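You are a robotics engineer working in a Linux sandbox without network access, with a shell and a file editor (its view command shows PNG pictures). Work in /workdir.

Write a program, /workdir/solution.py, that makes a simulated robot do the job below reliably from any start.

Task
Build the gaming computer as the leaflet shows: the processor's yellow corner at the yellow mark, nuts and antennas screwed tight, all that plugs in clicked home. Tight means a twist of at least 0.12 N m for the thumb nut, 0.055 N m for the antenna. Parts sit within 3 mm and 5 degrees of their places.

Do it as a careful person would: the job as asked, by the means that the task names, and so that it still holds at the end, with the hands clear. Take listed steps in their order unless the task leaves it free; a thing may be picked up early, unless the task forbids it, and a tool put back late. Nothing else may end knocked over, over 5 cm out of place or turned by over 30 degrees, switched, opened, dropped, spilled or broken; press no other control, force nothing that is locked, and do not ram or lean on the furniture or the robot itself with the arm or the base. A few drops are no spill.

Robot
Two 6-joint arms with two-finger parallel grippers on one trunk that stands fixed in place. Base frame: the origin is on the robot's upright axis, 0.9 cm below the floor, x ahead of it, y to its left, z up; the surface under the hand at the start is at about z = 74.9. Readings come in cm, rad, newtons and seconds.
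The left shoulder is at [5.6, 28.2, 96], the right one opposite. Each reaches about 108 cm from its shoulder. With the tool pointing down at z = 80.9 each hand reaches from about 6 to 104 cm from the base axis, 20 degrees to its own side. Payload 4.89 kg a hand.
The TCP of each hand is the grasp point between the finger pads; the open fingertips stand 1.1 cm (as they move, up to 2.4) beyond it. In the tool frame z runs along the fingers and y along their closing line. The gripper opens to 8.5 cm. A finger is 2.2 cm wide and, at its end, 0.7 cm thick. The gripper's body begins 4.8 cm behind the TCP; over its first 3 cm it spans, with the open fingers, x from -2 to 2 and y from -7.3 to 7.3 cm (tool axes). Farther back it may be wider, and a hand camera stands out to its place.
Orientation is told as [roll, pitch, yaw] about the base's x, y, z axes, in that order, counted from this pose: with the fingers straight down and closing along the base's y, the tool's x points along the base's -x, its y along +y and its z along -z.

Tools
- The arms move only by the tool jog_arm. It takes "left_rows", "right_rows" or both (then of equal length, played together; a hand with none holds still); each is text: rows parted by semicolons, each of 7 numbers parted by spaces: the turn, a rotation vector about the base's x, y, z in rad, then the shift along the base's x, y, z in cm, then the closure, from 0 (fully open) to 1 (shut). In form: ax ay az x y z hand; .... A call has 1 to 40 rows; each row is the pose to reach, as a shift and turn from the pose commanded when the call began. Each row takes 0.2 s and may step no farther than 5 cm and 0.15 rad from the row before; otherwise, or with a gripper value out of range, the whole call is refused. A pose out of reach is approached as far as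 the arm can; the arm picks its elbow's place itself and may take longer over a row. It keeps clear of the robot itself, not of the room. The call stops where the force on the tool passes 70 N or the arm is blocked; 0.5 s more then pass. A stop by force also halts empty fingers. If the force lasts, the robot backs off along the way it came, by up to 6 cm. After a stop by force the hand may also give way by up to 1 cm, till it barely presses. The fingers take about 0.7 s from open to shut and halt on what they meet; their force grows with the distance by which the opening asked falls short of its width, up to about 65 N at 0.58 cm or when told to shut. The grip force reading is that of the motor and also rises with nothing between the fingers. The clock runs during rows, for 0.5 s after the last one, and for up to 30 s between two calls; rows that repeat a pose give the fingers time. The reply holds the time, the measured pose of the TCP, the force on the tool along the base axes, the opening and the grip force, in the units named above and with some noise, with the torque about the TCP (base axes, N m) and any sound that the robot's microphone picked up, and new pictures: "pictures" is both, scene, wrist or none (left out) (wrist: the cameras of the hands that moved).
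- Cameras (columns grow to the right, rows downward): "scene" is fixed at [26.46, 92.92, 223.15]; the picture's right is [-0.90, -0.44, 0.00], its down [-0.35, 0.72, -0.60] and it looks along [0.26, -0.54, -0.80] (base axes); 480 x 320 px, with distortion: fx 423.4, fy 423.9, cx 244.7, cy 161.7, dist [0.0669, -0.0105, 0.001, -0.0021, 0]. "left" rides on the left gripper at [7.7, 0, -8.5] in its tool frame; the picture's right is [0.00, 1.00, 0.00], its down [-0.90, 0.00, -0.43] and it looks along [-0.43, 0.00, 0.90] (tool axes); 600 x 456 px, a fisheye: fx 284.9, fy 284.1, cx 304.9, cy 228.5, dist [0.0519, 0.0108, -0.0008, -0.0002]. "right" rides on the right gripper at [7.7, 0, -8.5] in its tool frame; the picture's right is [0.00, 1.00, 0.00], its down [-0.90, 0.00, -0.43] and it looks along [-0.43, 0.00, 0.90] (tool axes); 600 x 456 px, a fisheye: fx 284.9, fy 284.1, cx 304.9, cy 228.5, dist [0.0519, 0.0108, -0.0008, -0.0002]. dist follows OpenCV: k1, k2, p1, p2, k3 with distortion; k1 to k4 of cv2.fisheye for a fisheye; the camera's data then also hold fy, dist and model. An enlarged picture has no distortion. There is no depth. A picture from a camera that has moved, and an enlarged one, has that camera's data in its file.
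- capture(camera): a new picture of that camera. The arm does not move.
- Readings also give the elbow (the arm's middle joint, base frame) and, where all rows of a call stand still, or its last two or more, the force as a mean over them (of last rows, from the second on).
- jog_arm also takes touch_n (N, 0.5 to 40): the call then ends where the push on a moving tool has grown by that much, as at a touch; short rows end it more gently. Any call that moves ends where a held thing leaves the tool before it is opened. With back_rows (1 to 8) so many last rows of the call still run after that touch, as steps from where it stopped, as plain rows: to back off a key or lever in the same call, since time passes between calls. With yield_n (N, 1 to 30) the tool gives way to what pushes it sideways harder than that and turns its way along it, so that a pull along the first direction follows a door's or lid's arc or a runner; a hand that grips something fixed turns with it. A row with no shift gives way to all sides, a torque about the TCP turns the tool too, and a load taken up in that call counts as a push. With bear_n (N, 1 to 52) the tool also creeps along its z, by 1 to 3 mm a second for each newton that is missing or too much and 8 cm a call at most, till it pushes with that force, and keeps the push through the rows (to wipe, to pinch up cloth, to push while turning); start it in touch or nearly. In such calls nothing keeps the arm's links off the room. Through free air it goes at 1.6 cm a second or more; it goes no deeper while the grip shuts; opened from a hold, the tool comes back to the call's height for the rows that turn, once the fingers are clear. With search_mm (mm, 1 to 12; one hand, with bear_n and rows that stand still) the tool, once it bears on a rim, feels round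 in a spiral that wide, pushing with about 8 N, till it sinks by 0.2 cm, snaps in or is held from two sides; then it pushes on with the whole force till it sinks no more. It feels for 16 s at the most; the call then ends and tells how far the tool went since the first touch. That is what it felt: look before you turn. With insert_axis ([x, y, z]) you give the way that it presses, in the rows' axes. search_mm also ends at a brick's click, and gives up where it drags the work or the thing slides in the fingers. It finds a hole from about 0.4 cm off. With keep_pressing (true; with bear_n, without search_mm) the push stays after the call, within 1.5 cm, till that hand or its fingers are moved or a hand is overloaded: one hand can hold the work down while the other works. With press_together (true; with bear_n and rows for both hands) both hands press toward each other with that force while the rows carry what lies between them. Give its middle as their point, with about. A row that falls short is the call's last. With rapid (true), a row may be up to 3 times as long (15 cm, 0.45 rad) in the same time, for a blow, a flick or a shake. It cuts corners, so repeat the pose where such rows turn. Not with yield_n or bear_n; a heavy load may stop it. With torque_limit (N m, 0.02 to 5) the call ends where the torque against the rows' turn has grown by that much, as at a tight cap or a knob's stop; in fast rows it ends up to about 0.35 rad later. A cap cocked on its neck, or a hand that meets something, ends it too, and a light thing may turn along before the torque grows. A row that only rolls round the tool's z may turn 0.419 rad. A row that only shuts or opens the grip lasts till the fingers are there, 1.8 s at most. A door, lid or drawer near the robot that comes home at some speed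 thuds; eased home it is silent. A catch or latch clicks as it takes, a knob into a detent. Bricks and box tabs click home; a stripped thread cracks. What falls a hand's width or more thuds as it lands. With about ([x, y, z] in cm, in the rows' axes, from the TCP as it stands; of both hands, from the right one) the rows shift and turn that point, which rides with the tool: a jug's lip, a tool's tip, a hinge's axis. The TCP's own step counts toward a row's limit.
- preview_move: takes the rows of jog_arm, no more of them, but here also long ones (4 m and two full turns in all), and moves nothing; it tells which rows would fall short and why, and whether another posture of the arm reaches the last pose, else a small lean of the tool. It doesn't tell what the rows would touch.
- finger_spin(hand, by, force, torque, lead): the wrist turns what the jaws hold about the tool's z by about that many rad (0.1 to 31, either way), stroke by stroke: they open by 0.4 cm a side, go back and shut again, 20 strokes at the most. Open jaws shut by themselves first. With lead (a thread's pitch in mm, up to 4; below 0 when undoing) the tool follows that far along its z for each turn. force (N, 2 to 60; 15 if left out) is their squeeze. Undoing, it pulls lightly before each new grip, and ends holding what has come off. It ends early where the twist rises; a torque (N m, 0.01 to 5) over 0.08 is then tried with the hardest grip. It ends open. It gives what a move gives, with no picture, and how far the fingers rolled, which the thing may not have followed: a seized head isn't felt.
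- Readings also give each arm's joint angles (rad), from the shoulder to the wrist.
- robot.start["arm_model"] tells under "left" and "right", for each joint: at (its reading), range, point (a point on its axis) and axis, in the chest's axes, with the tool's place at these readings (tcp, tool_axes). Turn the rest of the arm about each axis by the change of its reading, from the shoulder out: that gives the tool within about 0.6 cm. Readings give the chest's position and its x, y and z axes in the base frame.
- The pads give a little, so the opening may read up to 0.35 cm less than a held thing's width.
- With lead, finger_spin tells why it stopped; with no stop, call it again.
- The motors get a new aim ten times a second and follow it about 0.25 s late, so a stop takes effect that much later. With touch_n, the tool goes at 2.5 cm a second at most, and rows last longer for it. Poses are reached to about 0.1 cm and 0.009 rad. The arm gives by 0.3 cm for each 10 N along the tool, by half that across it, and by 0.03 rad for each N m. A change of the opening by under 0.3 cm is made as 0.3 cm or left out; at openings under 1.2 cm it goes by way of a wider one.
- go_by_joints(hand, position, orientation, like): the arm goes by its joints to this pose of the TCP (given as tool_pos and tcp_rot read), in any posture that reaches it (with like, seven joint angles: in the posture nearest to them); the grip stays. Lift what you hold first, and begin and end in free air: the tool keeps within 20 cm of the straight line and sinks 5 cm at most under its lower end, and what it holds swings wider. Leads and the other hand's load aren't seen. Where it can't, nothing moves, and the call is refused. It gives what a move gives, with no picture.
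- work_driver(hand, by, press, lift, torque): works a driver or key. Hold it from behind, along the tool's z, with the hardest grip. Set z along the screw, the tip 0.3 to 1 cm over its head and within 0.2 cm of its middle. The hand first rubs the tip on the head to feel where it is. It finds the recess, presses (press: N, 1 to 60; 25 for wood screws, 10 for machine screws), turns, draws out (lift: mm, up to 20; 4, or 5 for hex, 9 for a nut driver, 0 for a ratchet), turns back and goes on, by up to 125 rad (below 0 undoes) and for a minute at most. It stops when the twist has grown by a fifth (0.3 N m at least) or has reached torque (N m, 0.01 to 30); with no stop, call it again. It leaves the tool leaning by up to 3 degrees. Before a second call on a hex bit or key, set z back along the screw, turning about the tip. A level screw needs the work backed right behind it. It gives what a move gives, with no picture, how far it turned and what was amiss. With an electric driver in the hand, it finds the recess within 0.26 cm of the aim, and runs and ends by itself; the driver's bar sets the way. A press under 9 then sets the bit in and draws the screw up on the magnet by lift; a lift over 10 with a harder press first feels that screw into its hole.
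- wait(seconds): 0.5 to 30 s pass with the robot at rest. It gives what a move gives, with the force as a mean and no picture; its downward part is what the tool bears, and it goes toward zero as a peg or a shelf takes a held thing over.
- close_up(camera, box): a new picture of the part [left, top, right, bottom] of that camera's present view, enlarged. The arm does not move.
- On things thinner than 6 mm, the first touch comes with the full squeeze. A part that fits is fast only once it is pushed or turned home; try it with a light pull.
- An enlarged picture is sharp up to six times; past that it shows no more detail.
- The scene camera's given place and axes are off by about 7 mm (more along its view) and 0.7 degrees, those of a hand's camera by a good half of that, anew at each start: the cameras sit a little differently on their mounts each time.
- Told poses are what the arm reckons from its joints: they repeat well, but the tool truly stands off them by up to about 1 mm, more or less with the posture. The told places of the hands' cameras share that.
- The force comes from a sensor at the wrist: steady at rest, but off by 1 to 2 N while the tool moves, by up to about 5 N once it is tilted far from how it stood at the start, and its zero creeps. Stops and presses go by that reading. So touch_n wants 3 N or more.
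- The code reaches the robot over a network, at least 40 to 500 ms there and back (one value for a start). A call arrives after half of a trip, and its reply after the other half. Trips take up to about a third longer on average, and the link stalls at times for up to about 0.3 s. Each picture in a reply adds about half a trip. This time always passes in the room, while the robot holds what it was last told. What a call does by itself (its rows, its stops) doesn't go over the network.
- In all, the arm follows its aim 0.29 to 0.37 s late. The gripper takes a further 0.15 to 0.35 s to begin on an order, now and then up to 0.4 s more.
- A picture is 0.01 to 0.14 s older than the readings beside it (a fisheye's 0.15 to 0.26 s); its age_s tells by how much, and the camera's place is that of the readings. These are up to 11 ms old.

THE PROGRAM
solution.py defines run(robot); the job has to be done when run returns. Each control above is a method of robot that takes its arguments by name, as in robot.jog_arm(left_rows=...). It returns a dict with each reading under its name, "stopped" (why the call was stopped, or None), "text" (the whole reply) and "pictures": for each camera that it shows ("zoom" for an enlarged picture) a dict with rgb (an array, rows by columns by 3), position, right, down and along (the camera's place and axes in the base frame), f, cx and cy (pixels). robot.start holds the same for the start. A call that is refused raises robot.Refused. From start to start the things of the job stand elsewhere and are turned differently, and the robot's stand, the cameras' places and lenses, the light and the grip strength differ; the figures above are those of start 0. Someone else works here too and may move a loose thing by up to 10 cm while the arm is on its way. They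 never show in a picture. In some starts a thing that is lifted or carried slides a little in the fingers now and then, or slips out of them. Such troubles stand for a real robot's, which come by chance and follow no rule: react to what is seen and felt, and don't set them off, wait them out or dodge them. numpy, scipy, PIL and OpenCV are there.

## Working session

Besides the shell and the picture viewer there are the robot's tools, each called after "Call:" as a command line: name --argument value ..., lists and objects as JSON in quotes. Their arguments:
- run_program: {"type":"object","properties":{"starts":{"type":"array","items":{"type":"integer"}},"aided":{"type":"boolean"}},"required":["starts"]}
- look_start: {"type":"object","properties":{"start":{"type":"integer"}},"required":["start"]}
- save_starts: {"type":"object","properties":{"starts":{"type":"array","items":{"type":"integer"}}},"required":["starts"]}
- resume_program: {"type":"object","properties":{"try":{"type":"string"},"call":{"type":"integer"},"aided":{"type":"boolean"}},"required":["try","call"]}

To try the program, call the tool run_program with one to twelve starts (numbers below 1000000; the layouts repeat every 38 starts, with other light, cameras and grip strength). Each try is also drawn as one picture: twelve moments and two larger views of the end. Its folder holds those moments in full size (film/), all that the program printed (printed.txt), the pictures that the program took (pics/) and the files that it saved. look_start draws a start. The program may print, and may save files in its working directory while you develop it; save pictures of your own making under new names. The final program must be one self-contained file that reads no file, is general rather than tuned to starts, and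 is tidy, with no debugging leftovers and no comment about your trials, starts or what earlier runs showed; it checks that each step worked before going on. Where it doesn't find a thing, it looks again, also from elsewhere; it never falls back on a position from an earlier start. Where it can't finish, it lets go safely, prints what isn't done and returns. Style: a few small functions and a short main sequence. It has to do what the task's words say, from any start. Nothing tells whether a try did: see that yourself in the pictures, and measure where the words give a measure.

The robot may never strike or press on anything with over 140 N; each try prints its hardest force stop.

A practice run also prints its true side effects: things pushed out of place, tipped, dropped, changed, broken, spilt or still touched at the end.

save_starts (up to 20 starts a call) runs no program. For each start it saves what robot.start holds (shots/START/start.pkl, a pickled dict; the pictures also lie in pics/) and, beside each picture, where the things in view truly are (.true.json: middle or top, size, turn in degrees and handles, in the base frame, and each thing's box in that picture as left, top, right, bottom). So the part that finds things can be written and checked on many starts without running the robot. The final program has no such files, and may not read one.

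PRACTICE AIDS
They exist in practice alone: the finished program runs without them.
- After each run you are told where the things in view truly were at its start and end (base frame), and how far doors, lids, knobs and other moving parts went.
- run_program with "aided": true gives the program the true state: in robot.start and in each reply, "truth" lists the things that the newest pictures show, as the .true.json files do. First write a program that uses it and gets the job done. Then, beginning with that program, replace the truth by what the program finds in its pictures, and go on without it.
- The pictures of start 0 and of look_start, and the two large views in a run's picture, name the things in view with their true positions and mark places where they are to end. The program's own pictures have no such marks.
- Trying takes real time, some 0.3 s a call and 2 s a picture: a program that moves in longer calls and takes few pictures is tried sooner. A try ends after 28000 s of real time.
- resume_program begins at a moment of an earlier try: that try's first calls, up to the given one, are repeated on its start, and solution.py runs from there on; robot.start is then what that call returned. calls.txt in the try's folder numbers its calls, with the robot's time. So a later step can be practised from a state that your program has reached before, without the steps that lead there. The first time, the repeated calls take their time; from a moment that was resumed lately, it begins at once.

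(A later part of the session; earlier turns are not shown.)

Call:
run_program --starts '[26,27,28,29,30,31,32,33,34,35,36,37]'

```text
start 26: the program ran to its end; ended at 2456 s after 1105 calls; force stops 0; side effects: none; picture: runs/040_start26/film.png
truly, at the start (base frame, cm): computer frame middle [86.0, 11.1, 75.6], turned -83.0 degrees; processor middle [68.5, 48.6, 74.7], turned -83.0 degrees; cooler middle [74.3, 37.2, 75.4], turned -83.0 degrees; thumb nut middle [74.2, 51.3, 75.9], turned -83.0 degrees; cooler fan middle [86.8, 42.1, 74.4], turned -83.0 degrees; antenna middle [87.6, 52.9, 78.1], turned -83.0 degrees; thumb nut middle [74.7, 46.7, 75.9], turned -83.0 degrees; cooler fan middle [87.6, 35.1, 74.4], turned -83.0 degrees; antenna middle [88.1, 48.2, 78.1], turned -83.0 degrees; small heat sink middle [81.2, 49.8, 74.4], turned -83.0 degrees; memory stick middle [80.5, -12.2, 75.7], turned -83.0 degrees; memory stick middle [81.0, -16.3, 75.7], turned -83.0 degrees; power module middle [76.2, -29.1, 75.4], turned -83.0 degrees; sound card middle [80.1, -28.6, 76.2], turned -83.0 degrees; graphics card middle [104.3, -22.3, 74.4], turned -79.0 degrees; purple drive middle [84.2, -27.6, 78.8], turned -83.0 degrees
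truly, at the end (base frame, cm): computer frame middle [86.2, 11.1, 75.6], turned -84.0 degrees; processor middle [89.0, 19.5, 75.8], turned -84.0 degrees; cooler middle [89.0, 19.5, 77.9], turned -84.0 degrees; thumb nut middle [89.6, 14.4, 79.0], turned 10.0 degrees; cooler fan middle [86.1, 19.3, 80.1], turned -84.0 degrees; antenna middle [82.5, 26.3, 81.4], turned -95.0 degrees; thumb nut middle [88.5, 24.7, 78.9], turned 179.0 degrees; cooler fan middle [91.8, 19.9, 80.1], turned -84.0 degrees; antenna middle [93.3, 27.5, 81.4], turned -95.0 degrees; small heat sink middle [80.1, 19.3, 76.2], turned -84.0 degrees; memory stick middle [89.0, 10.5, 77.3], turned -84.0 degrees; memory stick middle [89.3, 7.6, 77.3], turned -84.0 degrees; power module middle [80.5, 8.2, 77.0], turned -84.0 degrees; sound card middle [77.5, 7.4, 77.8], turned -84.0 degrees; graphics card middle [76.1, 18.6, 78.8], turned -84.0 degrees; purple drive middle [86.1, -1.0, 80.2], turned -84.0 degrees
The computer is built.

start 27: the program ran to its end; ended at 3221 s after 1240 calls; force stops 0; side effects: none; picture: runs/040_start27/film.png
truly, at the start (base frame, cm): computer frame middle [83.5, 2.1, 76.5], turned -80.0 degrees; processor middle [63.6, 39.4, 75.6], turned -80.0 degrees; cooler middle [70.1, 28.4, 76.4], turned -80.0 degrees; thumb nut middle [69.1, 42.5, 76.8], turned -80.0 degrees; cooler fan middle [82.3, 34.1, 75.3], turned -80.0 degrees; antenna middle [82.5, 44.9, 79.1], turned -80.0 degrees; thumb nut middle [70.0, 37.9, 76.8], turned -80.0 degrees; cooler fan middle [83.5, 27.1, 75.3], turned -80.0 degrees; antenna middle [83.3, 40.3, 79.1], turned -80.0 degrees; small heat sink middle [76.2, 41.5, 75.3], turned -80.0 degrees; memory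 stick middle [78.9, -21.3, 76.6], turned -81.0 degrees; memory stick middle [79.6, -25.4, 76.6], turned -81.0 degrees; power module middle [75.3, -38.4, 76.4], turned -81.0 degrees; sound card middle [79.2, -37.8, 77.2], turned -81.0 degrees; graphics card middle [104.9, -25.3, 75.3], turned 109.0 degrees; purple drive middle [83.2, -36.6, 79.7], turned -81.0 degrees
truly, at the end (base frame, cm): computer frame middle [83.4, 2.2, 76.5], turned -80.0 degrees; processor middle [85.7, 10.8, 76.7], turned -80.0 degrees; cooler middle [85.6, 10.8, 78.8], turned -80.0 degrees; thumb nut middle [86.6, 5.7, 79.9], turned 9.0 degrees; cooler fan middle [82.8, 10.3, 81.1], turned -81.0 degrees; antenna middle [78.7, 17.2, 82.4], turned 151.0 degrees; thumb nut middle [84.8, 15.9, 79.9], turned -164.0 degrees; cooler fan middle [88.4, 11.3, 81.1], turned -80.0 degrees; antenna middle [89.5, 19.1, 82.4], turned 150.0 degrees; small heat sink middle [76.8, 10.0, 77.2], turned -80.0 degrees; memory stick middle [86.2, 1.8, 78.3], turned -80.0 degrees; memory stick middle [86.7, -1.0, 78.3], turned -80.0 degrees; power module middle [77.9, -1.1, 78.0], turned -80.0 degrees; sound card middle [75.0, -2.0, 78.8], turned -80.0 degrees; graphics card middle [72.8, 9.1, 79.7], turned -80.0 degrees; purple drive middle [84.1, -9.9, 81.2], turned -80.0 degrees
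Trying the graphics card again: it gave way under the fingertips
The computer is built.

start 28: the program ran to its end; ended at 2450 s after 1093 calls; force stops 0; side effects: none; picture: runs/040_start28/film.png
truly, at the start (base frame, cm): computer frame middle [79.9, 11.0, 75.5], turned -76.0 degrees; processor middle [60.9, 48.4, 74.6], turned -76.0 degrees; cooler middle [67.9, 38.3, 75.3], turned -76.0 degrees; thumb nut middle [66.1, 51.8, 75.8], turned -76.0 degrees; cooler fan middle [79.3, 44.5, 74.3], turned -76.0 degrees; antenna middle [78.8, 55.0, 78.0], turned -76.0 degrees; thumb nut middle [67.2, 47.4, 75.8], turned -76.0 degrees; cooler fan middle [81.0, 37.9, 74.3], turned -76.0 degrees; antenna middle [79.9, 50.6, 78.0], turned -76.0 degrees; small heat sink middle [73.0, 51.2, 74.3], turned -76.0 degrees; memory stick middle [77.4, -12.5, 75.6], turned -80.0 degrees; memory stick middle [78.1, -16.5, 75.6], turned -80.0 degrees; power module middle [74.3, -29.1, 75.3], turned -80.0 degrees; sound card middle [78.0, -28.4, 76.1], turned -80.0 degrees; graphics card middle [102.9, -21.1, 74.4], turned 100.0 degrees; purple drive middle [81.9, -27.2, 78.6], turned -80.0 degrees
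truly, at the end (base frame, cm): computer frame middle [79.7, 11.0, 75.5], turned -75.0 degrees; processor middle [81.2, 19.4, 75.7], turned -75.0 degrees; cooler middle [81.0, 19.5, 77.7], turned -75.0 degrees; thumb nut middle [82.4, 14.6, 78.8], turned -170.0 degrees; cooler fan middle [78.3, 18.8, 79.9], turned -75.0 degrees; antenna middle [73.8, 25.0, 81.2], turned 109.0 degrees; thumb nut middle [79.8, 24.3, 78.7], turned 26.0 degrees; cooler fan middle [83.7, 20.3, 79.9], turned -75.0 degrees; antenna middle [84.0, 27.8, 81.2], turned 110.0 degrees; small heat sink middle [72.6, 17.9, 76.2], turned -75.0 degrees; memory stick middle [82.4, 10.9, 77.2], turned -75.0 degrees; memory stick middle [83.2, 8.2, 77.2], turned -75.0 degrees; power module middle [74.7, 7.3, 76.9], turned -75.0 degrees; sound card middle [71.9, 6.1, 77.7], turned -75.0 degrees; graphics card middle [68.9, 16.7, 78.6], turned -75.0 degrees; purple drive middle [81.4, -0.6, 80.0], turned -74.0 degrees
The computer is built.

start 29: the program ran to its end; ended at 3164 s after 1662 calls; force stops 0; side effects: none; picture: runs/040_start29/film.png
truly, at the start (base frame, cm): computer frame middle [85.2, -3.4, 75.5], turned -103.0 degrees; processor middle [81.2, 37.0, 74.7], turned -97.0 degrees; cooler middle [84.0, 25.2, 75.3], turned -97.0 degrees; thumb nut middle [87.1, 38.2, 75.8], turned -97.0 degrees; cooler fan middle [96.6, 26.8, 74.4], turned -97.0 degrees; antenna middle [99.8, 36.5, 77.9], turned -97.0 degrees; thumb nut middle [86.6, 33.8, 75.8], turned -97.0 degrees; cooler fan middle [95.7, 20.2, 74.4], turned -97.0 degrees; antenna middle [99.3, 32.2, 77.9], turned -97.0 degrees; small heat sink middle [93.2, 35.2, 74.4], turned -97.0 degrees; memory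 stick middle [76.8, -25.8, 75.6], turned -96.0 degrees; memory stick middle [76.4, -29.7, 75.6], turned -96.0 degrees; power module middle [69.3, -40.5, 75.3], turned -96.0 degrees; sound card middle [73.0, -40.9, 76.1], turned -96.0 degrees; graphics card middle [96.0, -39.9, 74.4], turned -96.0 degrees; purple drive middle [76.9, -40.9, 78.5], turned -96.0 degrees
truly, at the end (base frame, cm): computer frame middle [85.0, -3.4, 75.5], turned -103.0 degrees; processor middle [90.1, 3.3, 75.7], turned -103.0 degrees; cooler middle [90.1, 3.5, 77.7], turned -103.0 degrees; thumb nut middle [89.1, -1.5, 78.7], turned 101.0 degrees; cooler fan middle [87.4, 4.1, 79.8], turned -103.0 degrees; antenna middle [86.3, 11.5, 81.1], turned 19.0 degrees; thumb nut middle [91.2, 8.1, 78.7], turned 49.0 degrees; cooler fan middle [92.7, 2.9, 79.8], turned -103.0 degrees; antenna middle [96.4, 9.2, 81.1], turned 18.0 degrees; small heat sink middle [82.0, 5.9, 76.1], turned -103.0 degrees; memory stick middle [87.3, -4.7, 77.1], turned -103.0 degrees; memory stick middle [86.7, -7.4, 77.1], turned -103.0 degrees; power module middle [79.0, -4.2, 76.9], turned -102.0 degrees; sound card middle [76.1, -4.0, 77.7], turned -102.0 degrees; graphics card middle [78.3, 6.5, 78.6], turned -102.0 degrees; purple drive middle [81.2, -14.2, 79.9], turned -103.0 degrees
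Trying the second thumb nut again: it slipped out of the fingers
The computer is built.

start 30: the program ran to its end; ended at 3482 s after 2379 calls; force stops 0; side effects: none; picture: runs/040_start30/film.png
truly, at the start (base frame, cm): computer frame middle [83.0, 5.1, 76.7], turned 176.0 degrees; processor middle [83.3, 42.9, 75.9], turned -106.0 degrees; cooler middle [84.2, 31.3, 76.6], turned -106.0 degrees; thumb nut middle [89.1, 43.2, 77.0], turned -106.0 degrees; cooler fan middle [96.5, 31.0, 75.6], turned -106.0 degrees; antenna middle [101.0, 39.8, 79.0], turned -106.0 degrees; thumb nut middle [87.9, 39.1, 77.0], turned -106.0 degrees; cooler fan middle [94.7, 24.8, 75.6], turned -106.0 degrees; antenna middle [99.8, 35.7, 79.0], turned -106.0 degrees; small heat sink middle [94.5, 39.5, 75.6], turned -106.0 degrees; memory stick middle [73.9, -19.1, 76.8], turned -103.0 degrees; memory stick middle [73.0, -22.8, 76.8], turned -103.0 degrees; power module middle [64.9, -32.4, 76.6], turned -103.0 degrees; sound card middle [68.4, -33.2, 77.3], turned -103.0 degrees; graphics card middle [91.6, -38.0, 75.6], turned 84.0 degrees; purple drive middle [72.2, -33.6, 79.6], turned -103.0 degrees
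truly, at the end (base frame, cm): computer frame middle [82.5, 5.6, 76.7], turned 177.0 degrees; processor middle [89.7, 1.8, 76.9], turned 177.0 degrees; cooler middle [89.7, 1.9, 78.8], turned 177.0 degrees; thumb nut middle [85.0, 2.0, 79.8], turned -45.0 degrees; cooler fan middle [89.9, 4.5, 80.9], turned 176.0 degrees; antenna middle [96.9, 6.7, 82.1], turned -43.0 degrees; thumb nut middle [94.5, 1.5, 79.8], turned -141.0 degrees; cooler fan middle [89.6, -0.8, 80.9], turned 177.0 degrees; antenna middle [96.3, -3.3, 82.1], turned -58.0 degrees; small heat sink middle [90.8, 9.9, 77.3], turned 177.0 degrees; memory stick middle [81.6, 3.2, 78.3], turned 177.0 degrees; memory stick middle [78.9, 3.3, 78.3], turned 177.0 degrees; power module middle [80.7, 11.2, 78.0], turned 177.0 degrees; sound card middle [80.5, 14.0, 78.8], turned 177.0 degrees; graphics card middle [90.8, 13.6, 79.7], turned 177.0 degrees; purple drive middle [71.6, 7.5, 81.0], turned 177.0 degrees
Trying the processor again: the jaws did not get it
Trying the power module again: it has slid in the fingers
The computer is built.

start 31: the program ran to its end; ended at 2400 s after 1117 calls; force stops 0; side effects: none; picture: runs/040_start31/film.png
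truly, at the start (base frame, cm): computer frame middle [81.2, -5.1, 75.4], turned 137.0 degrees; processor middle [76.3, 36.8, 74.6], turned -97.0 degrees; cooler middle [78.9, 25.4, 75.2], turned -97.0 degrees; thumb nut middle [82.0, 37.9, 75.6], turned -97.0 degrees; cooler fan middle [91.1, 27.0, 74.3], turned -97.0 degrees; antenna middle [94.2, 36.3, 77.7], turned -97.0 degrees; thumb nut middle [81.4, 33.7, 75.6], turned -97.0 degrees; cooler fan middle [90.2, 20.6, 74.3], turned -97.0 degrees; antenna middle [93.7, 32.1, 77.7], turned -97.0 degrees; small heat sink middle [87.8, 35.1, 74.3], turned -97.0 degrees; memory stick middle [77.7, -27.1, 75.5], turned -92.0 degrees; memory stick middle [77.5, -30.9, 75.5], turned -92.0 degrees; power module middle [71.4, -41.7, 75.2], turned -92.0 degrees; sound card middle [75.0, -41.8, 76.0], turned -92.0 degrees; graphics card middle [90.4, -34.4, 76.8], turned -92.0 degrees; purple drive middle [78.8, -41.5, 78.3], turned -92.0 degrees
truly, at the end (base frame, cm): computer frame middle [80.4, -4.9, 75.4], turned 136.0 degrees; cooler middle [83.4, -12.4, 77.4], turned 136.0 degrees; thumb nut middle [79.9, -9.2, 78.4], turned -19.0 degrees; cooler fan middle [85.2, -10.6, 79.5], turned 136.0 degrees; antenna middle [91.9, -13.4, 80.7], turned -115.0 degrees; thumb nut middle [86.7, -15.8, 78.4], turned -102.0 degrees; cooler fan middle [81.6, -14.3, 79.5], turned 136.0 degrees; antenna middle [84.9, -20.6, 80.7], turned -78.0 degrees; small heat sink middle [89.5, -7.1, 76.0], turned 136.0 degrees; memory stick middle [78.1, -6.1, 76.9], turned 136.0 degrees; memory stick middle [76.2, -4.3, 76.9], turned 136.0 degrees; power module middle [82.7, 0.5, 76.7], turned 136.0 degrees; sound card middle [84.4,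 2.8, 77.5], turned 136.0 degrees; graphics card middle [91.9, -4.3, 78.3], turned 136.0 degrees; purple drive middle [73.4, 3.8, 79.6], turned 136.0 degrees; teal drive middle [75.7, 6.1, 79.6], turned 136.0 degrees
Trying the processor again: it slipped out of the fingers
The computer is built.

start 32: the program ran to its end; ended at 2951 s after 1510 calls; force stops 0; side effects: none; picture: runs/040_start32/film.png
truly, at the start (base frame, cm): computer frame middle [84.9, 1.2, 76.3], turned -98.0 degrees; processor middle [81.4, 42.3, 75.4], turned -97.0 degrees; cooler middle [84.2, 30.3, 76.1], turned -97.0 degrees; thumb nut middle [87.4, 43.5, 76.6], turned -97.0 degrees; cooler fan middle [97.1, 31.9, 75.1], turned -97.0 degrees; antenna middle [100.4, 41.8, 78.7], turned -97.0 degrees; thumb nut middle [86.8, 39.0, 76.6], turned -97.0 degrees; cooler fan middle [96.2, 25.2, 75.1], turned -97.0 degrees; antenna middle [99.8, 37.3, 78.7], turned -97.0 degrees; small heat sink middle [93.6, 40.5, 75.1], turned -97.0 degrees; memory stick middle [80.8, -21.9, 76.4], turned -94.0 degrees; memory stick middle [80.6, -25.9, 76.4], turned -94.0 degrees; power module middle [73.8, -37.2, 76.1], turned -94.0 degrees; sound card middle [77.6, -37.4, 76.9], turned -94.0 degrees; graphics card middle [102.4, -34.9, 75.2], turned -108.0 degrees; purple drive middle [81.6, -37.2, 79.4], turned -94.0 degrees
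truly, at the end (base frame, cm): computer frame middle [84.8, 1.2, 76.3], turned -98.0 degrees; processor middle [89.4, 8.5, 76.5], turned -98.0 degrees; cooler middle [89.3, 8.6, 78.5], turned -98.0 degrees; thumb nut middle [88.8, 3.5, 79.6], turned 167.0 degrees; cooler fan middle [86.6, 9.0, 80.7], turned -98.0 degrees; antenna middle [84.8, 16.4, 82.0], turned -149.0 degrees; thumb nut middle [90.1, 13.5, 79.5], turned -4.0 degrees; cooler fan middle [92.1, 8.3, 80.7], turned -98.0 degrees; antenna middle [95.2, 15.0, 82.0], turned -137.0 degrees; small heat sink middle [81.0, 10.3, 77.0], turned -98.0 degrees; memory stick middle [87.3, 0.1, 78.0], turned -98.0 degrees; memory stick middle [86.9, -2.7, 78.0], turned -97.0 degrees; power module middle [78.7, -0.2, 77.7], turned -97.0 degrees; sound card middle [75.8, -0.2, 78.5], turned -98.0 degrees; graphics card middle [77.0, 10.7, 79.4], turned -98.0 degrees; purple drive middle [81.9, -10.1, 80.8], turned -98.0 degrees
Trying the graphics card again: the graphics card is not where it was
Trying the graphics card again: the jaws did not get it
The computer is built.

start 33: the program ran to its end; ended at 2446 s after 1384 calls; force stops 0; side effects: none; picture: runs/040_start33/film.png
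truly, at the start (base frame, cm): computer frame middle [77.5, 2.9, 76.6], turned -26.0 degrees; processor middle [74.3, 44.5, 75.7], turned -99.0 degrees; cooler middle [76.9, 32.0, 76.4], turned -99.0 degrees; thumb nut middle [80.5, 45.6, 76.9], turned -99.0 degrees; cooler fan middle [90.2, 33.4, 75.4], turned -99.0 degrees; antenna middle [93.8, 43.6, 79.1], turned -99.0 degrees; thumb nut middle [79.8, 41.0, 76.9], turned -99.0 degrees; cooler fan middle [89.1, 26.5, 75.4], turned -99.0 degrees; antenna middle [93.1, 39.0, 79.1], turned -99.0 degrees; small heat sink middle [86.8, 42.3, 75.4], turned -99.0 degrees; memory stick middle [74.1, -18.3, 76.7], turned -94.0 degrees; memory stick middle [73.8, -22.5, 76.7], turned -94.0 degrees; power module middle [66.7, -34.1, 76.4], turned -94.0 degrees; sound card middle [70.6, -34.4, 77.3], turned -94.0 degrees; graphics card middle [93.6, -34.3, 77.9], turned -131.0 degrees; purple drive middle [74.8, -34.2, 79.8], turned -94.0 degrees
truly, at the end (base frame, cm): computer frame middle [77.2, 2.7, 76.6], turned -26.0 degrees; processor middle [71.5, 9.4, 76.8], turned -26.0 degrees; cooler middle [71.4, 9.4, 78.9], turned -26.0 degrees; thumb nut middle [76.2, 7.3, 80.0], turned 3.0 degrees; cooler fan middle [70.2, 6.9, 81.1], turned -25.0 degrees; antenna middle [62.3, 7.5, 82.4], turned -177.0 degrees; thumb nut middle [66.8, 11.7, 79.9], turned -168.0 degrees; cooler fan middle [72.6, 12.0, 81.1], turned -25.0 degrees; antenna middle [67.0, 17.3, 82.4], turned -177.0 degrees; small heat sink middle [67.0, 1.8, 77.3], turned -26.0 degrees; memory stick middle [79.1, 4.7, 78.3], turned -26.0 degrees; memory stick middle [81.7, 3.5, 78.3], turned -26.0 degrees; power module middle [76.7, -3.7, 78.0], turned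 -25.0 degrees; sound card middle [75.7, -6.6, 78.9], turned -26.0 degrees; graphics card middle [65.5, -2.0, 79.8], turned -25.0 degrees; purple drive middle [87.4, -3.8, 81.2], turned -25.0 degrees
Trying the sound card again: it has slid in the fingers
Trying the graphics card again: it has slid in the fingers
The computer is built.

start 34: the program ran to its end; ended at 3436 s after 1646 calls; force stops 0; side effects: none; picture: runs/040_start34/film.png
truly, at the start (base frame, cm): computer frame middle [79.9, 7.4, 76.8], turned 15.0 degrees; processor middle [68.7, 41.3, 76.0], turned -83.0 degrees; cooler middle [74.1, 30.9, 76.7], turned -83.0 degrees; thumb nut middle [74.0, 43.9, 77.1], turned -83.0 degrees; cooler fan middle [85.6, 35.5, 75.7], turned -83.0 degrees; antenna middle [86.2, 45.4, 79.1], turned -83.0 degrees; thumb nut middle [74.5, 39.6, 77.1], turned -83.0 degrees; cooler fan middle [86.4, 29.1, 75.7], turned -83.0 degrees; antenna middle [86.8, 41.1, 79.1], turned -83.0 degrees; small heat sink middle [80.4, 42.5, 75.7], turned -83.0 degrees; memory stick middle [77.5, -20.4, 76.9], turned -81.0 degrees; memory stick middle [78.1, -24.1, 76.9], turned -81.0 degrees; power module middle [74.3, -36.0, 76.7], turned -81.0 degrees; sound card middle [77.8, -35.5, 77.4], turned -81.0 degrees; graphics card middle [97.6, -17.2, 75.8], turned -74.0 degrees; purple drive middle [81.5, -34.4, 79.8], turned -81.0 degrees
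truly, at the end (base frame, cm): computer frame middle [79.8, 7.3, 76.8], turned 15.0 degrees; processor middle [71.8, 8.7, 77.0], turned 15.0 degrees; cooler middle [71.8, 8.6, 78.9], turned 15.0 degrees; thumb nut middle [76.4, 9.9, 79.9], turned -46.0 degrees; cooler fan middle [72.4, 6.1, 81.0], turned 15.0 degrees; antenna middle [66.6, 1.8, 82.2], turned -100.0 degrees; thumb nut middle [67.2, 7.4, 79.9], turned 160.0 degrees; cooler fan middle [71.1, 11.1, 81.0], turned 15.0 degrees; antenna middle [64.0, 11.4, 82.2], turned -103.0 degrees; small heat sink middle [73.3, 0.6, 77.4], turned 15.0 degrees; memory stick middle [79.9, 9.9, 78.4], turned 15.0 degrees; memory stick middle [82.5, 10.6, 78.4], turned 15.0 degrees; power module middle [83.3, 2.5, 78.1], turned 15.0 degrees; sound card middle [84.4, -0.1, 78.9], turned 15.0 degrees; graphics card middle [74.4, -2.9, 79.8], turned 15.0 degrees; purple drive middle [90.8, 8.9, 81.1], turned 15.0 degrees
Trying the graphics card again: it has slid in the fingers
Trying the graphics card again: it does not go into its seat
Trying the graphics card again: it has slid in the fingers
The computer is built.

start 35: the program ran to its end; ended at 2307 s after 1260 calls; force stops 0; side effects: none; picture: runs/040_start35/film.png
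truly, at the start (base frame, cm): computer frame middle [82.6, 9.1, 76.6], turned -83.0 degrees; processor middle [69.1, 45.2, 75.8], turned -86.0 degrees; cooler middle [73.8, 34.6, 76.4], turned -86.0 degrees; thumb nut middle [74.4, 47.4, 76.8], turned -86.0 degrees; cooler fan middle [85.4, 38.5, 75.5], turned -86.0 degrees; antenna middle [86.6, 48.2, 78.9], turned -86.0 degrees; thumb nut middle [74.7, 43.2, 76.8], turned -86.0 degrees; cooler fan middle [85.8, 32.1, 75.5], turned -86.0 degrees; antenna middle [86.9, 44.0, 78.9], turned -86.0 degrees; small heat sink middle [80.6, 45.7, 75.5], turned -86.0 degrees; memory stick middle [77.3, -16.8, 76.7], turned -84.0 degrees; memory stick middle [77.7, -20.6, 76.7], turned -84.0 degrees; power module middle [73.2, -32.1, 76.4], turned -84.0 degrees; sound card middle [76.7, -31.7, 77.2], turned -84.0 degrees; graphics card middle [102.6, -23.3, 75.5], turned -92.0 degrees; purple drive middle [80.4, -30.9, 79.5], turned -84.0 degrees
truly, at the end (base frame, cm): computer frame middle [82.5, 9.2, 76.6], turned -82.0 degrees; processor middle [84.8, 16.9, 76.8], turned -82.0 degrees; cooler middle [84.8, 17.0, 78.6], turned -82.0 degrees; thumb nut middle [85.5, 12.2, 79.6], turned -168.0 degrees; cooler fan middle [82.2, 16.6, 80.7], turned -82.0 degrees; antenna middle [78.7, 22.9, 81.9], turned 73.0 degrees; thumb nut middle [84.2, 21.6, 79.6], turned 44.0 degrees; cooler fan middle [87.3, 17.3, 80.7], turned -82.0 degrees; antenna middle [88.5, 24.2, 81.9], turned 72.0 degrees; small heat sink middle [76.7, 16.5, 77.2], turned -82.0 degrees; memory stick middle [85.0, 8.7, 78.1], turned -82.0 degrees; memory stick middle [85.4, 6.1, 78.1], turned -83.0 degrees; power module middle [77.3, 6.4, 77.9], turned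 -82.0 degrees; sound card middle [74.7, 5.6, 78.6], turned -82.0 degrees; graphics card middle [73.1, 15.8, 79.5], turned -82.0 degrees; purple drive middle [82.6, -1.9, 80.8], turned -82.0 degrees
Trying the graphics card again: it does not go into its seat
The computer is built.

start 36: the program ran to its end; ended at 2418 s after 1229 calls; force stops 0; side effects: none; picture: runs/040_start36/film.png
truly, at the start (base frame, cm): computer frame middle [84.7, -2.4, 76.4], turned -91.0 degrees; processor middle [73.7, 38.8, 75.4], turned -94.0 degrees; cooler middle [77.4, 26.5, 76.2], turned -94.0 degrees; thumb nut middle [79.9, 40.5, 76.6], turned -94.0 degrees; cooler fan middle [90.6, 29.1, 75.1], turned -94.0 degrees; antenna middle [93.4, 39.6, 78.9], turned -94.0 degrees; thumb nut middle [79.6, 35.8, 76.6], turned -94.0 degrees; cooler fan middle [90.1, 22.0, 75.1], turned -94.0 degrees; antenna middle [93.1, 34.9, 78.9], turned -94.0 degrees; small heat sink middle [86.5, 37.7, 75.1], turned -94.0 degrees; memory stick middle [76.3, -24.8, 76.4], turned -92.0 degrees; memory stick middle [76.2, -29.0, 76.4], turned -92.0 degrees; power module middle [69.6, -41.0, 76.2], turned -92.0 degrees; sound card middle [73.5, -41.1, 77.0], turned -92.0 degrees; graphics card middle [88.5, -32.2, 77.9], turned 91.0 degrees; purple drive middle [77.7, -40.7, 79.6], turned -92.0 degrees
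truly, at the end (base frame, cm): computer frame middle [84.4, -2.3, 76.4], turned -91.0 degrees; processor middle [88.2, 5.8, 76.6], turned -91.0 degrees; cooler middle [88.1, 5.7, 78.6], turned -91.0 degrees; thumb nut middle [88.2, 0.6, 79.7], turned 4.0 degrees; cooler fan middle [85.3, 5.8, 80.9], turned -90.0 degrees; antenna middle [82.5, 13.4, 82.2], turned 118.0 degrees; thumb nut middle [88.3, 11.0, 79.7], turned -174.0 degrees; cooler fan middle [91.0, 5.7, 80.9], turned -90.0 degrees; antenna middle [93.4, 13.2, 82.2], turned 118.0 degrees; small heat sink middle [79.3, 6.6, 77.0], turned -91.0 degrees; memory stick middle [87.1, -3.1, 78.1], turned -91.0 degrees; memory stick middle [87.1, -6.0, 78.1], turned -91.0 degrees; power module middle [78.3, -4.5, 77.8], turned -91.0 degrees; sound card middle [75.3, -4.9, 78.6], turned -91.0 degrees; graphics card middle [75.2, 6.5, 79.6], turned -91.0 degrees; purple drive middle [82.8, -14.3, 81.0], turned -91.0 degrees
The computer is built.

start 37: the program ran to its end; ended at 2418 s after 1104 calls; force stops 0; side effects: none; picture: runs/040_start37/film.png
truly, at the start (base frame, cm): computer frame middle [83.2, 8.8, 75.8], turned 125.0 degrees; processor middle [75.1, 47.0, 74.9], turned -91.0 degrees; cooler middle [79.0, 36.1, 75.6], turned -91.0 degrees; thumb nut middle [80.6, 48.9, 76.0], turned -91.0 degrees; cooler fan middle [90.9, 39.1, 74.7], turned -91.0 degrees; antenna middle [92.9, 48.7, 78.1], turned -91.0 degrees; thumb nut middle [80.5, 44.6, 76.0], turned -91.0 degrees; cooler fan middle [90.8, 32.7, 74.7], turned -91.0 degrees; antenna middle [92.8, 44.5, 78.1], turned -91.0 degrees; small heat sink middle [86.7, 46.7, 74.7], turned -91.0 degrees; memory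 stick middle [78.3, -14.8, 75.8], turned -89.0 degrees; memory stick middle [78.4, -18.6, 75.8], turned -89.0 degrees; power module middle [72.9, -29.8, 75.6], turned -89.0 degrees; sound card middle [76.5, -29.7, 76.4], turned -89.0 degrees; graphics card middle [100.3, -30.3, 74.7], turned -88.0 degrees; purple drive middle [80.3, -29.2, 78.7], turned -89.0 degrees
truly, at the end (base frame, cm): computer frame middle [83.2, 9.1, 75.8], turned 126.0 degrees; processor middle [84.8, 1.2, 76.0], turned 126.0 degrees; cooler middle [84.9, 1.2, 77.8], turned 126.0 degrees; thumb nut middle [82.0, 5.0, 78.8], turned 43.0 degrees; cooler fan middle [87.0, 2.7, 79.9], turned 126.0 degrees; antenna middle [93.1, -1.2, 81.1], turned 70.0 degrees; thumb nut middle [87.6, -2.7, 78.8], turned -62.0 degrees; cooler fan middle [82.8, -0.4, 79.9], turned 126.0 degrees; antenna middle [85.1, -7.1, 81.1], turned 40.0 degrees; small heat sink middle [91.8, 5.4, 76.4], turned 126.0 degrees; memory stick middle [80.8, 8.3, 77.3], turned 126.0 degrees; memory stick middle [79.2, 10.4, 77.3], turned 126.0 degrees; power module middle [86.4, 14.0, 77.1], turned -53.0 degrees; sound card middle [88.4, 16.0, 77.8], turned -54.0 degrees; graphics card middle [94.6, 7.7, 78.7], turned 126.0 degrees; purple drive middle [77.8, 18.8, 80.0], turned -54.0 degrees
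Trying the sound card again: it has slid in the fingers
The computer is built.
```

```bash
cd /workdir && cp solution.py dev/solution_040.py && ls runs/040_start31 runs/040_start31/film | head -40 && ls runs/040_start31/pics | wc -l && tail -5 runs/040_start31/calls.txt | cut -c1-400 && sed -n '/^STEPS/,/second antenna/p' src/b_shapes.py
```

```text
runs/040_start31:
calls.txt
film
film.png
pics
printed.txt
solution.py

runs/040_start31/film:
00_0s.png
01_59s.png
02_141s.png
03_235s.png
04_369s.png
05_581s.png
06_810s.png
07_1061s.png
08_1306s.png
09_1623s.png
10_1996s.png
11_2400s.png
338
1113 2391.7 s jog_arm
1114 2393.0 s jog_arm
1115 2393.3 s close_up
1116 2393.7 s close_up
1117 2399.9 s jog_arm
STEPS = (
    ("processor", PROCESSOR, "left", (-7, -8.8, 1.2), (-7.8, 3.6, 2.3)),
    ("cooler", COOLER, "left", (4.5, -4.5, 0.4), (-7.8, 3.6, 2.8)),
    ("first thumb nut", NUT, "left", (-4.5, -3, 0.4), (-12.8, 3.6, 3.4)),
    ("second thumb nut", NUT, "left", (-9, -3, 0.4), (-2.8, 3.6, 3.4)),
    ("first fan", FAN, "left", (8, 8, 0.4), (0, 2.75, 3.15)),
    ("second fan", FAN, "left", (1.2, 8, 0.4), (0, -2.75, 3.15)),
    ("heat sink", HEAT_SINK, "left", (-6.8, 3.5, 0.4), (-8.5, -5, 2.25)),
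    ("first memory stick", MEMORY, "right", (-9.2, -4, 0.45), (0.8, 2.6, 2)),
    ("second memory stick", MEMORY, "right", (-5.2, -4, 0.45), (3.6, 2.6, 2)),
    ("power module", POWER_MODULE, "right", (6.5, -10, 0.45), (2.2, -5.8, 2)),
    ("sound card", SOUND_CARD, "right", (6.5, -6.2, 0.45), (2.6, -8.7, 2)),
    ("graphics card", GRAPHICS_CARD, "right", (-2, 10.4, 0.45), (-8.3, -8.2, 2)),
    ("purple drive", drive("purple"), "right", (6, -2.2, 0.4), (11.6, -1.4, 1.8)),
    ("orange drive", drive("orange"), "right", (6, 1.4, 0.4), (11.6, -8.2, 1.8)),
    ("teal drive", drive("teal"), "right", (6, 5, 0.4), (11.6, -4.8, 1.8)),
    ("flash key", FLASH_KEY, "right", (-0.5, -9, 0.45), (9.8, 6.2, 3.6)),
    ("first antenna", ANTENNA, "left", (-4.5, 10, 0.4), (-15, 8.5, 3.6)),
    ("second antenna", ANTENNA, "left", (-9, 10, 0.4), (-15, -2, 3.6)))
```

View /workdir/runs/040_start31/film.png

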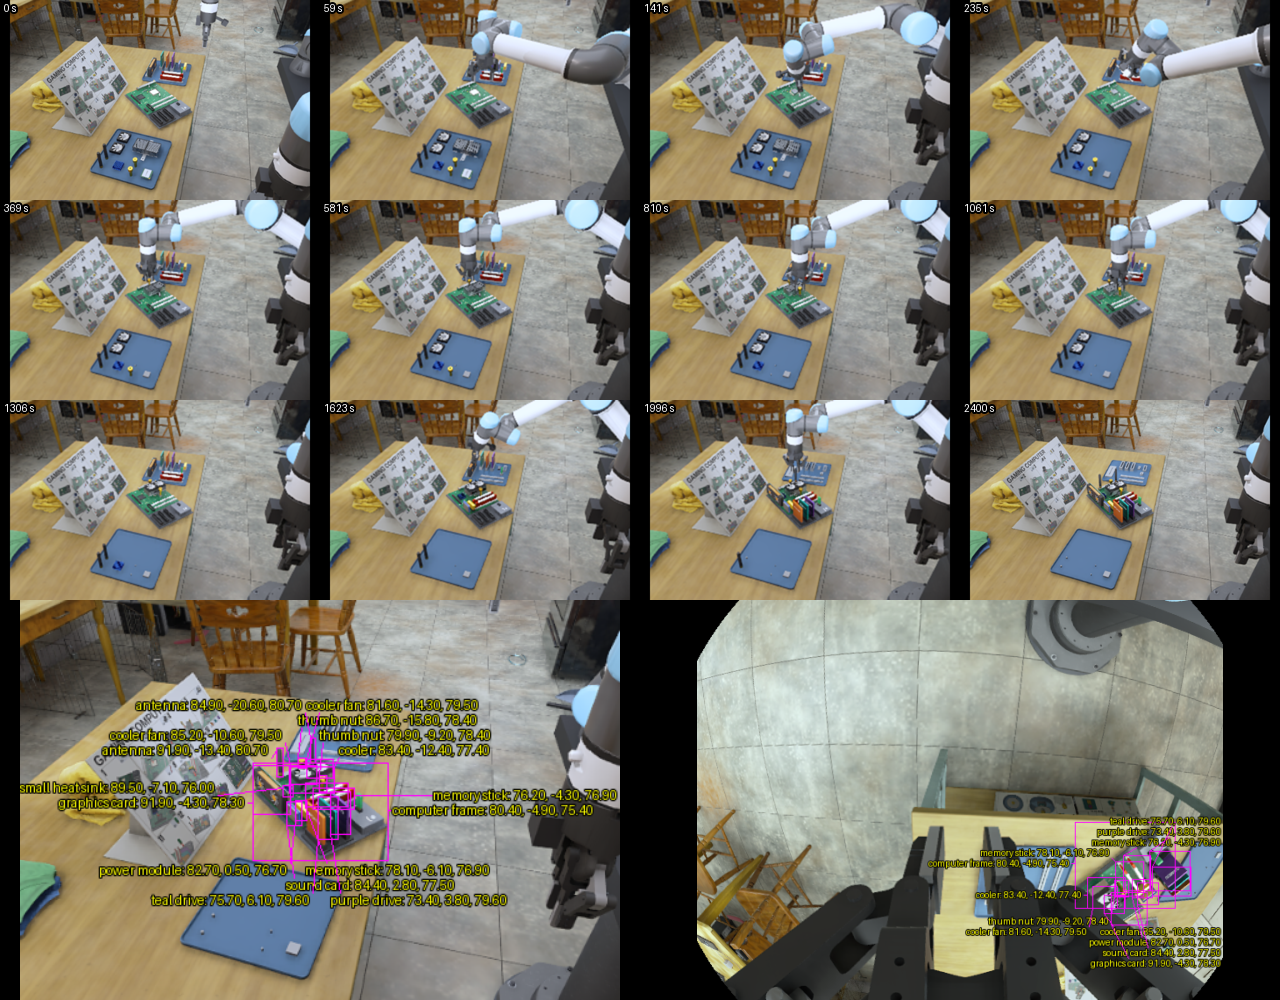

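```bash
cd /workdir && awk '$2>90 && $2<260' runs/040_start31/calls.txt | tr '\n' ';' | sed 's/ s jog_arm/j/g; s/ s close_up/c/g' ; echo; ls runs/040_start31/pics | grep png | head -50 | tr '\n' ' '; cat dev/mont.py; cat dev/blob.py
```

```text
34 93.0j;35 98.5j;36 98.8c;37 106.1j;38 106.4c;39 132.4j;40 132.8c;41 140.6j;42 140.9c;43 153.5j;44 159.8j;45 160.1c;46 162.1j;47 162.4c;48 164.1j;49 167.2j;50 168.8j;51 171.1j;52 172.8j;53 173.1c;54 173.8c;55 175.8j;56 176.2c;57 176.6c;58 178.8j;59 180.0j;60 182.1j;61 190.2j;62 192.2j;63 194.3j;64 196.0j;65 197.2j;66 198.5j;67 198.8c;68 199.3c;69 207.0j;70 207.3c;71 209.8j;72 210.1c;73 212.0j;74 214.6j;75 217.1j;76 219.3j;77 223.4j;78 223.7c;79 229.4j;80 229.7c;81 234.7j;82 240.5j;83 245.2j;84 247.6j;85 249.3j;86 251.8j;87 257.0j;88 259.9j;
000_left.png 000_right.png 000_scene.png 004_zoom.png 005_zoom.png 010_zoom.png 012_zoom.png 015_zoom.png 017_zoom.png 018_zoom.png 023_zoom.png 025_zoom.png 028_zoom.png 030_zoom.png 031_zoom.png 035_zoom.png 037_zoom.png 049_zoom.png 052_zoom.png 055_zoom.png 058_zoom.png 062_zoom.png 065_zoom.png 072_zoom.png 073_zoom.png 075_zoom.png 076_zoom.png 088_zoom.png 089_zoom.png 092_zoom.png 094_zoom.png 101_zoom.png 103_zoom.png 1045_zoom.png 1046_zoom.png 1049_zoom.png 1051_zoom.png 1057_zoom.png 1058_zoom.png 1060_zoom.png 1061_zoom.png 1070_zoom.png 1071_zoom.png 1074_zoom.png 114_zoom.png 115_zoom.png 1181_zoom.png 1182_zoom.png 118_zoom.png 119_zoom.png import sys,pickle,glob,cv2,numpy as np
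def mont(fs,n,s,out='/workdir/dev/m.png'):
    ims=[]
    for f in fs:
        i=pickle.load(open(f,'rb'))['rgb'] if f.endswith('pkl') else cv2.imread(f)[...,::-1]
        k=s/max(i.shape[:2]); i=cv2.resize(i,None,fx=k,fy=k,interpolation=3); i=np.pad(i,((0,max(0,s-i.shape[0])),(0,max(0,s-i.shape[1])),(0,0)))[:s,:s].copy()
        cv2.putText(i,f.split('/')[-1][:-4],(3,14),0,.5,(255,255,0),1); ims.append(i)
    while len(ims)%n: ims.append(ims[0]*0)
    cv2.imwrite(out,np.vstack([np.hstack(ims[i:i+n]) for i in range(0,len(ims),n)])[...,::-1])
if __name__=='__main__': mont(sys.argv[3:],int(sys.argv[1]),int(sys.argv[2]))
import sys,pickle,base64
def items(p):
    with open(p,'rb') as f:
        while True:
            try: yield pickle.load(f)
            except EOFError: return
if __name__=='__main__':
    st=[s for s in items(sys.argv[1]+'/snaps.pkl') if s['n']==int(sys.argv[2])][0]
    open('/workdir/dev/x_blob.py','w').write('BLOB=%r\n'%base64.b64encode(pickle.dumps(st)))
```

```bash
cd /workdir && P=runs/040_start31/pics; python dev/mont.py 4 380 $P/049_zoom.png $P/055_zoom.png $P/062_zoom.png $P/072_zoom.png $P/073_zoom.png $P/075_zoom.png $P/076_zoom.png $P/088_zoom.png $P/089_zoom.png $P/092_zoom.png $P/101_zoom.png $P/103_zoom.png
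```

```text
(no output)
```

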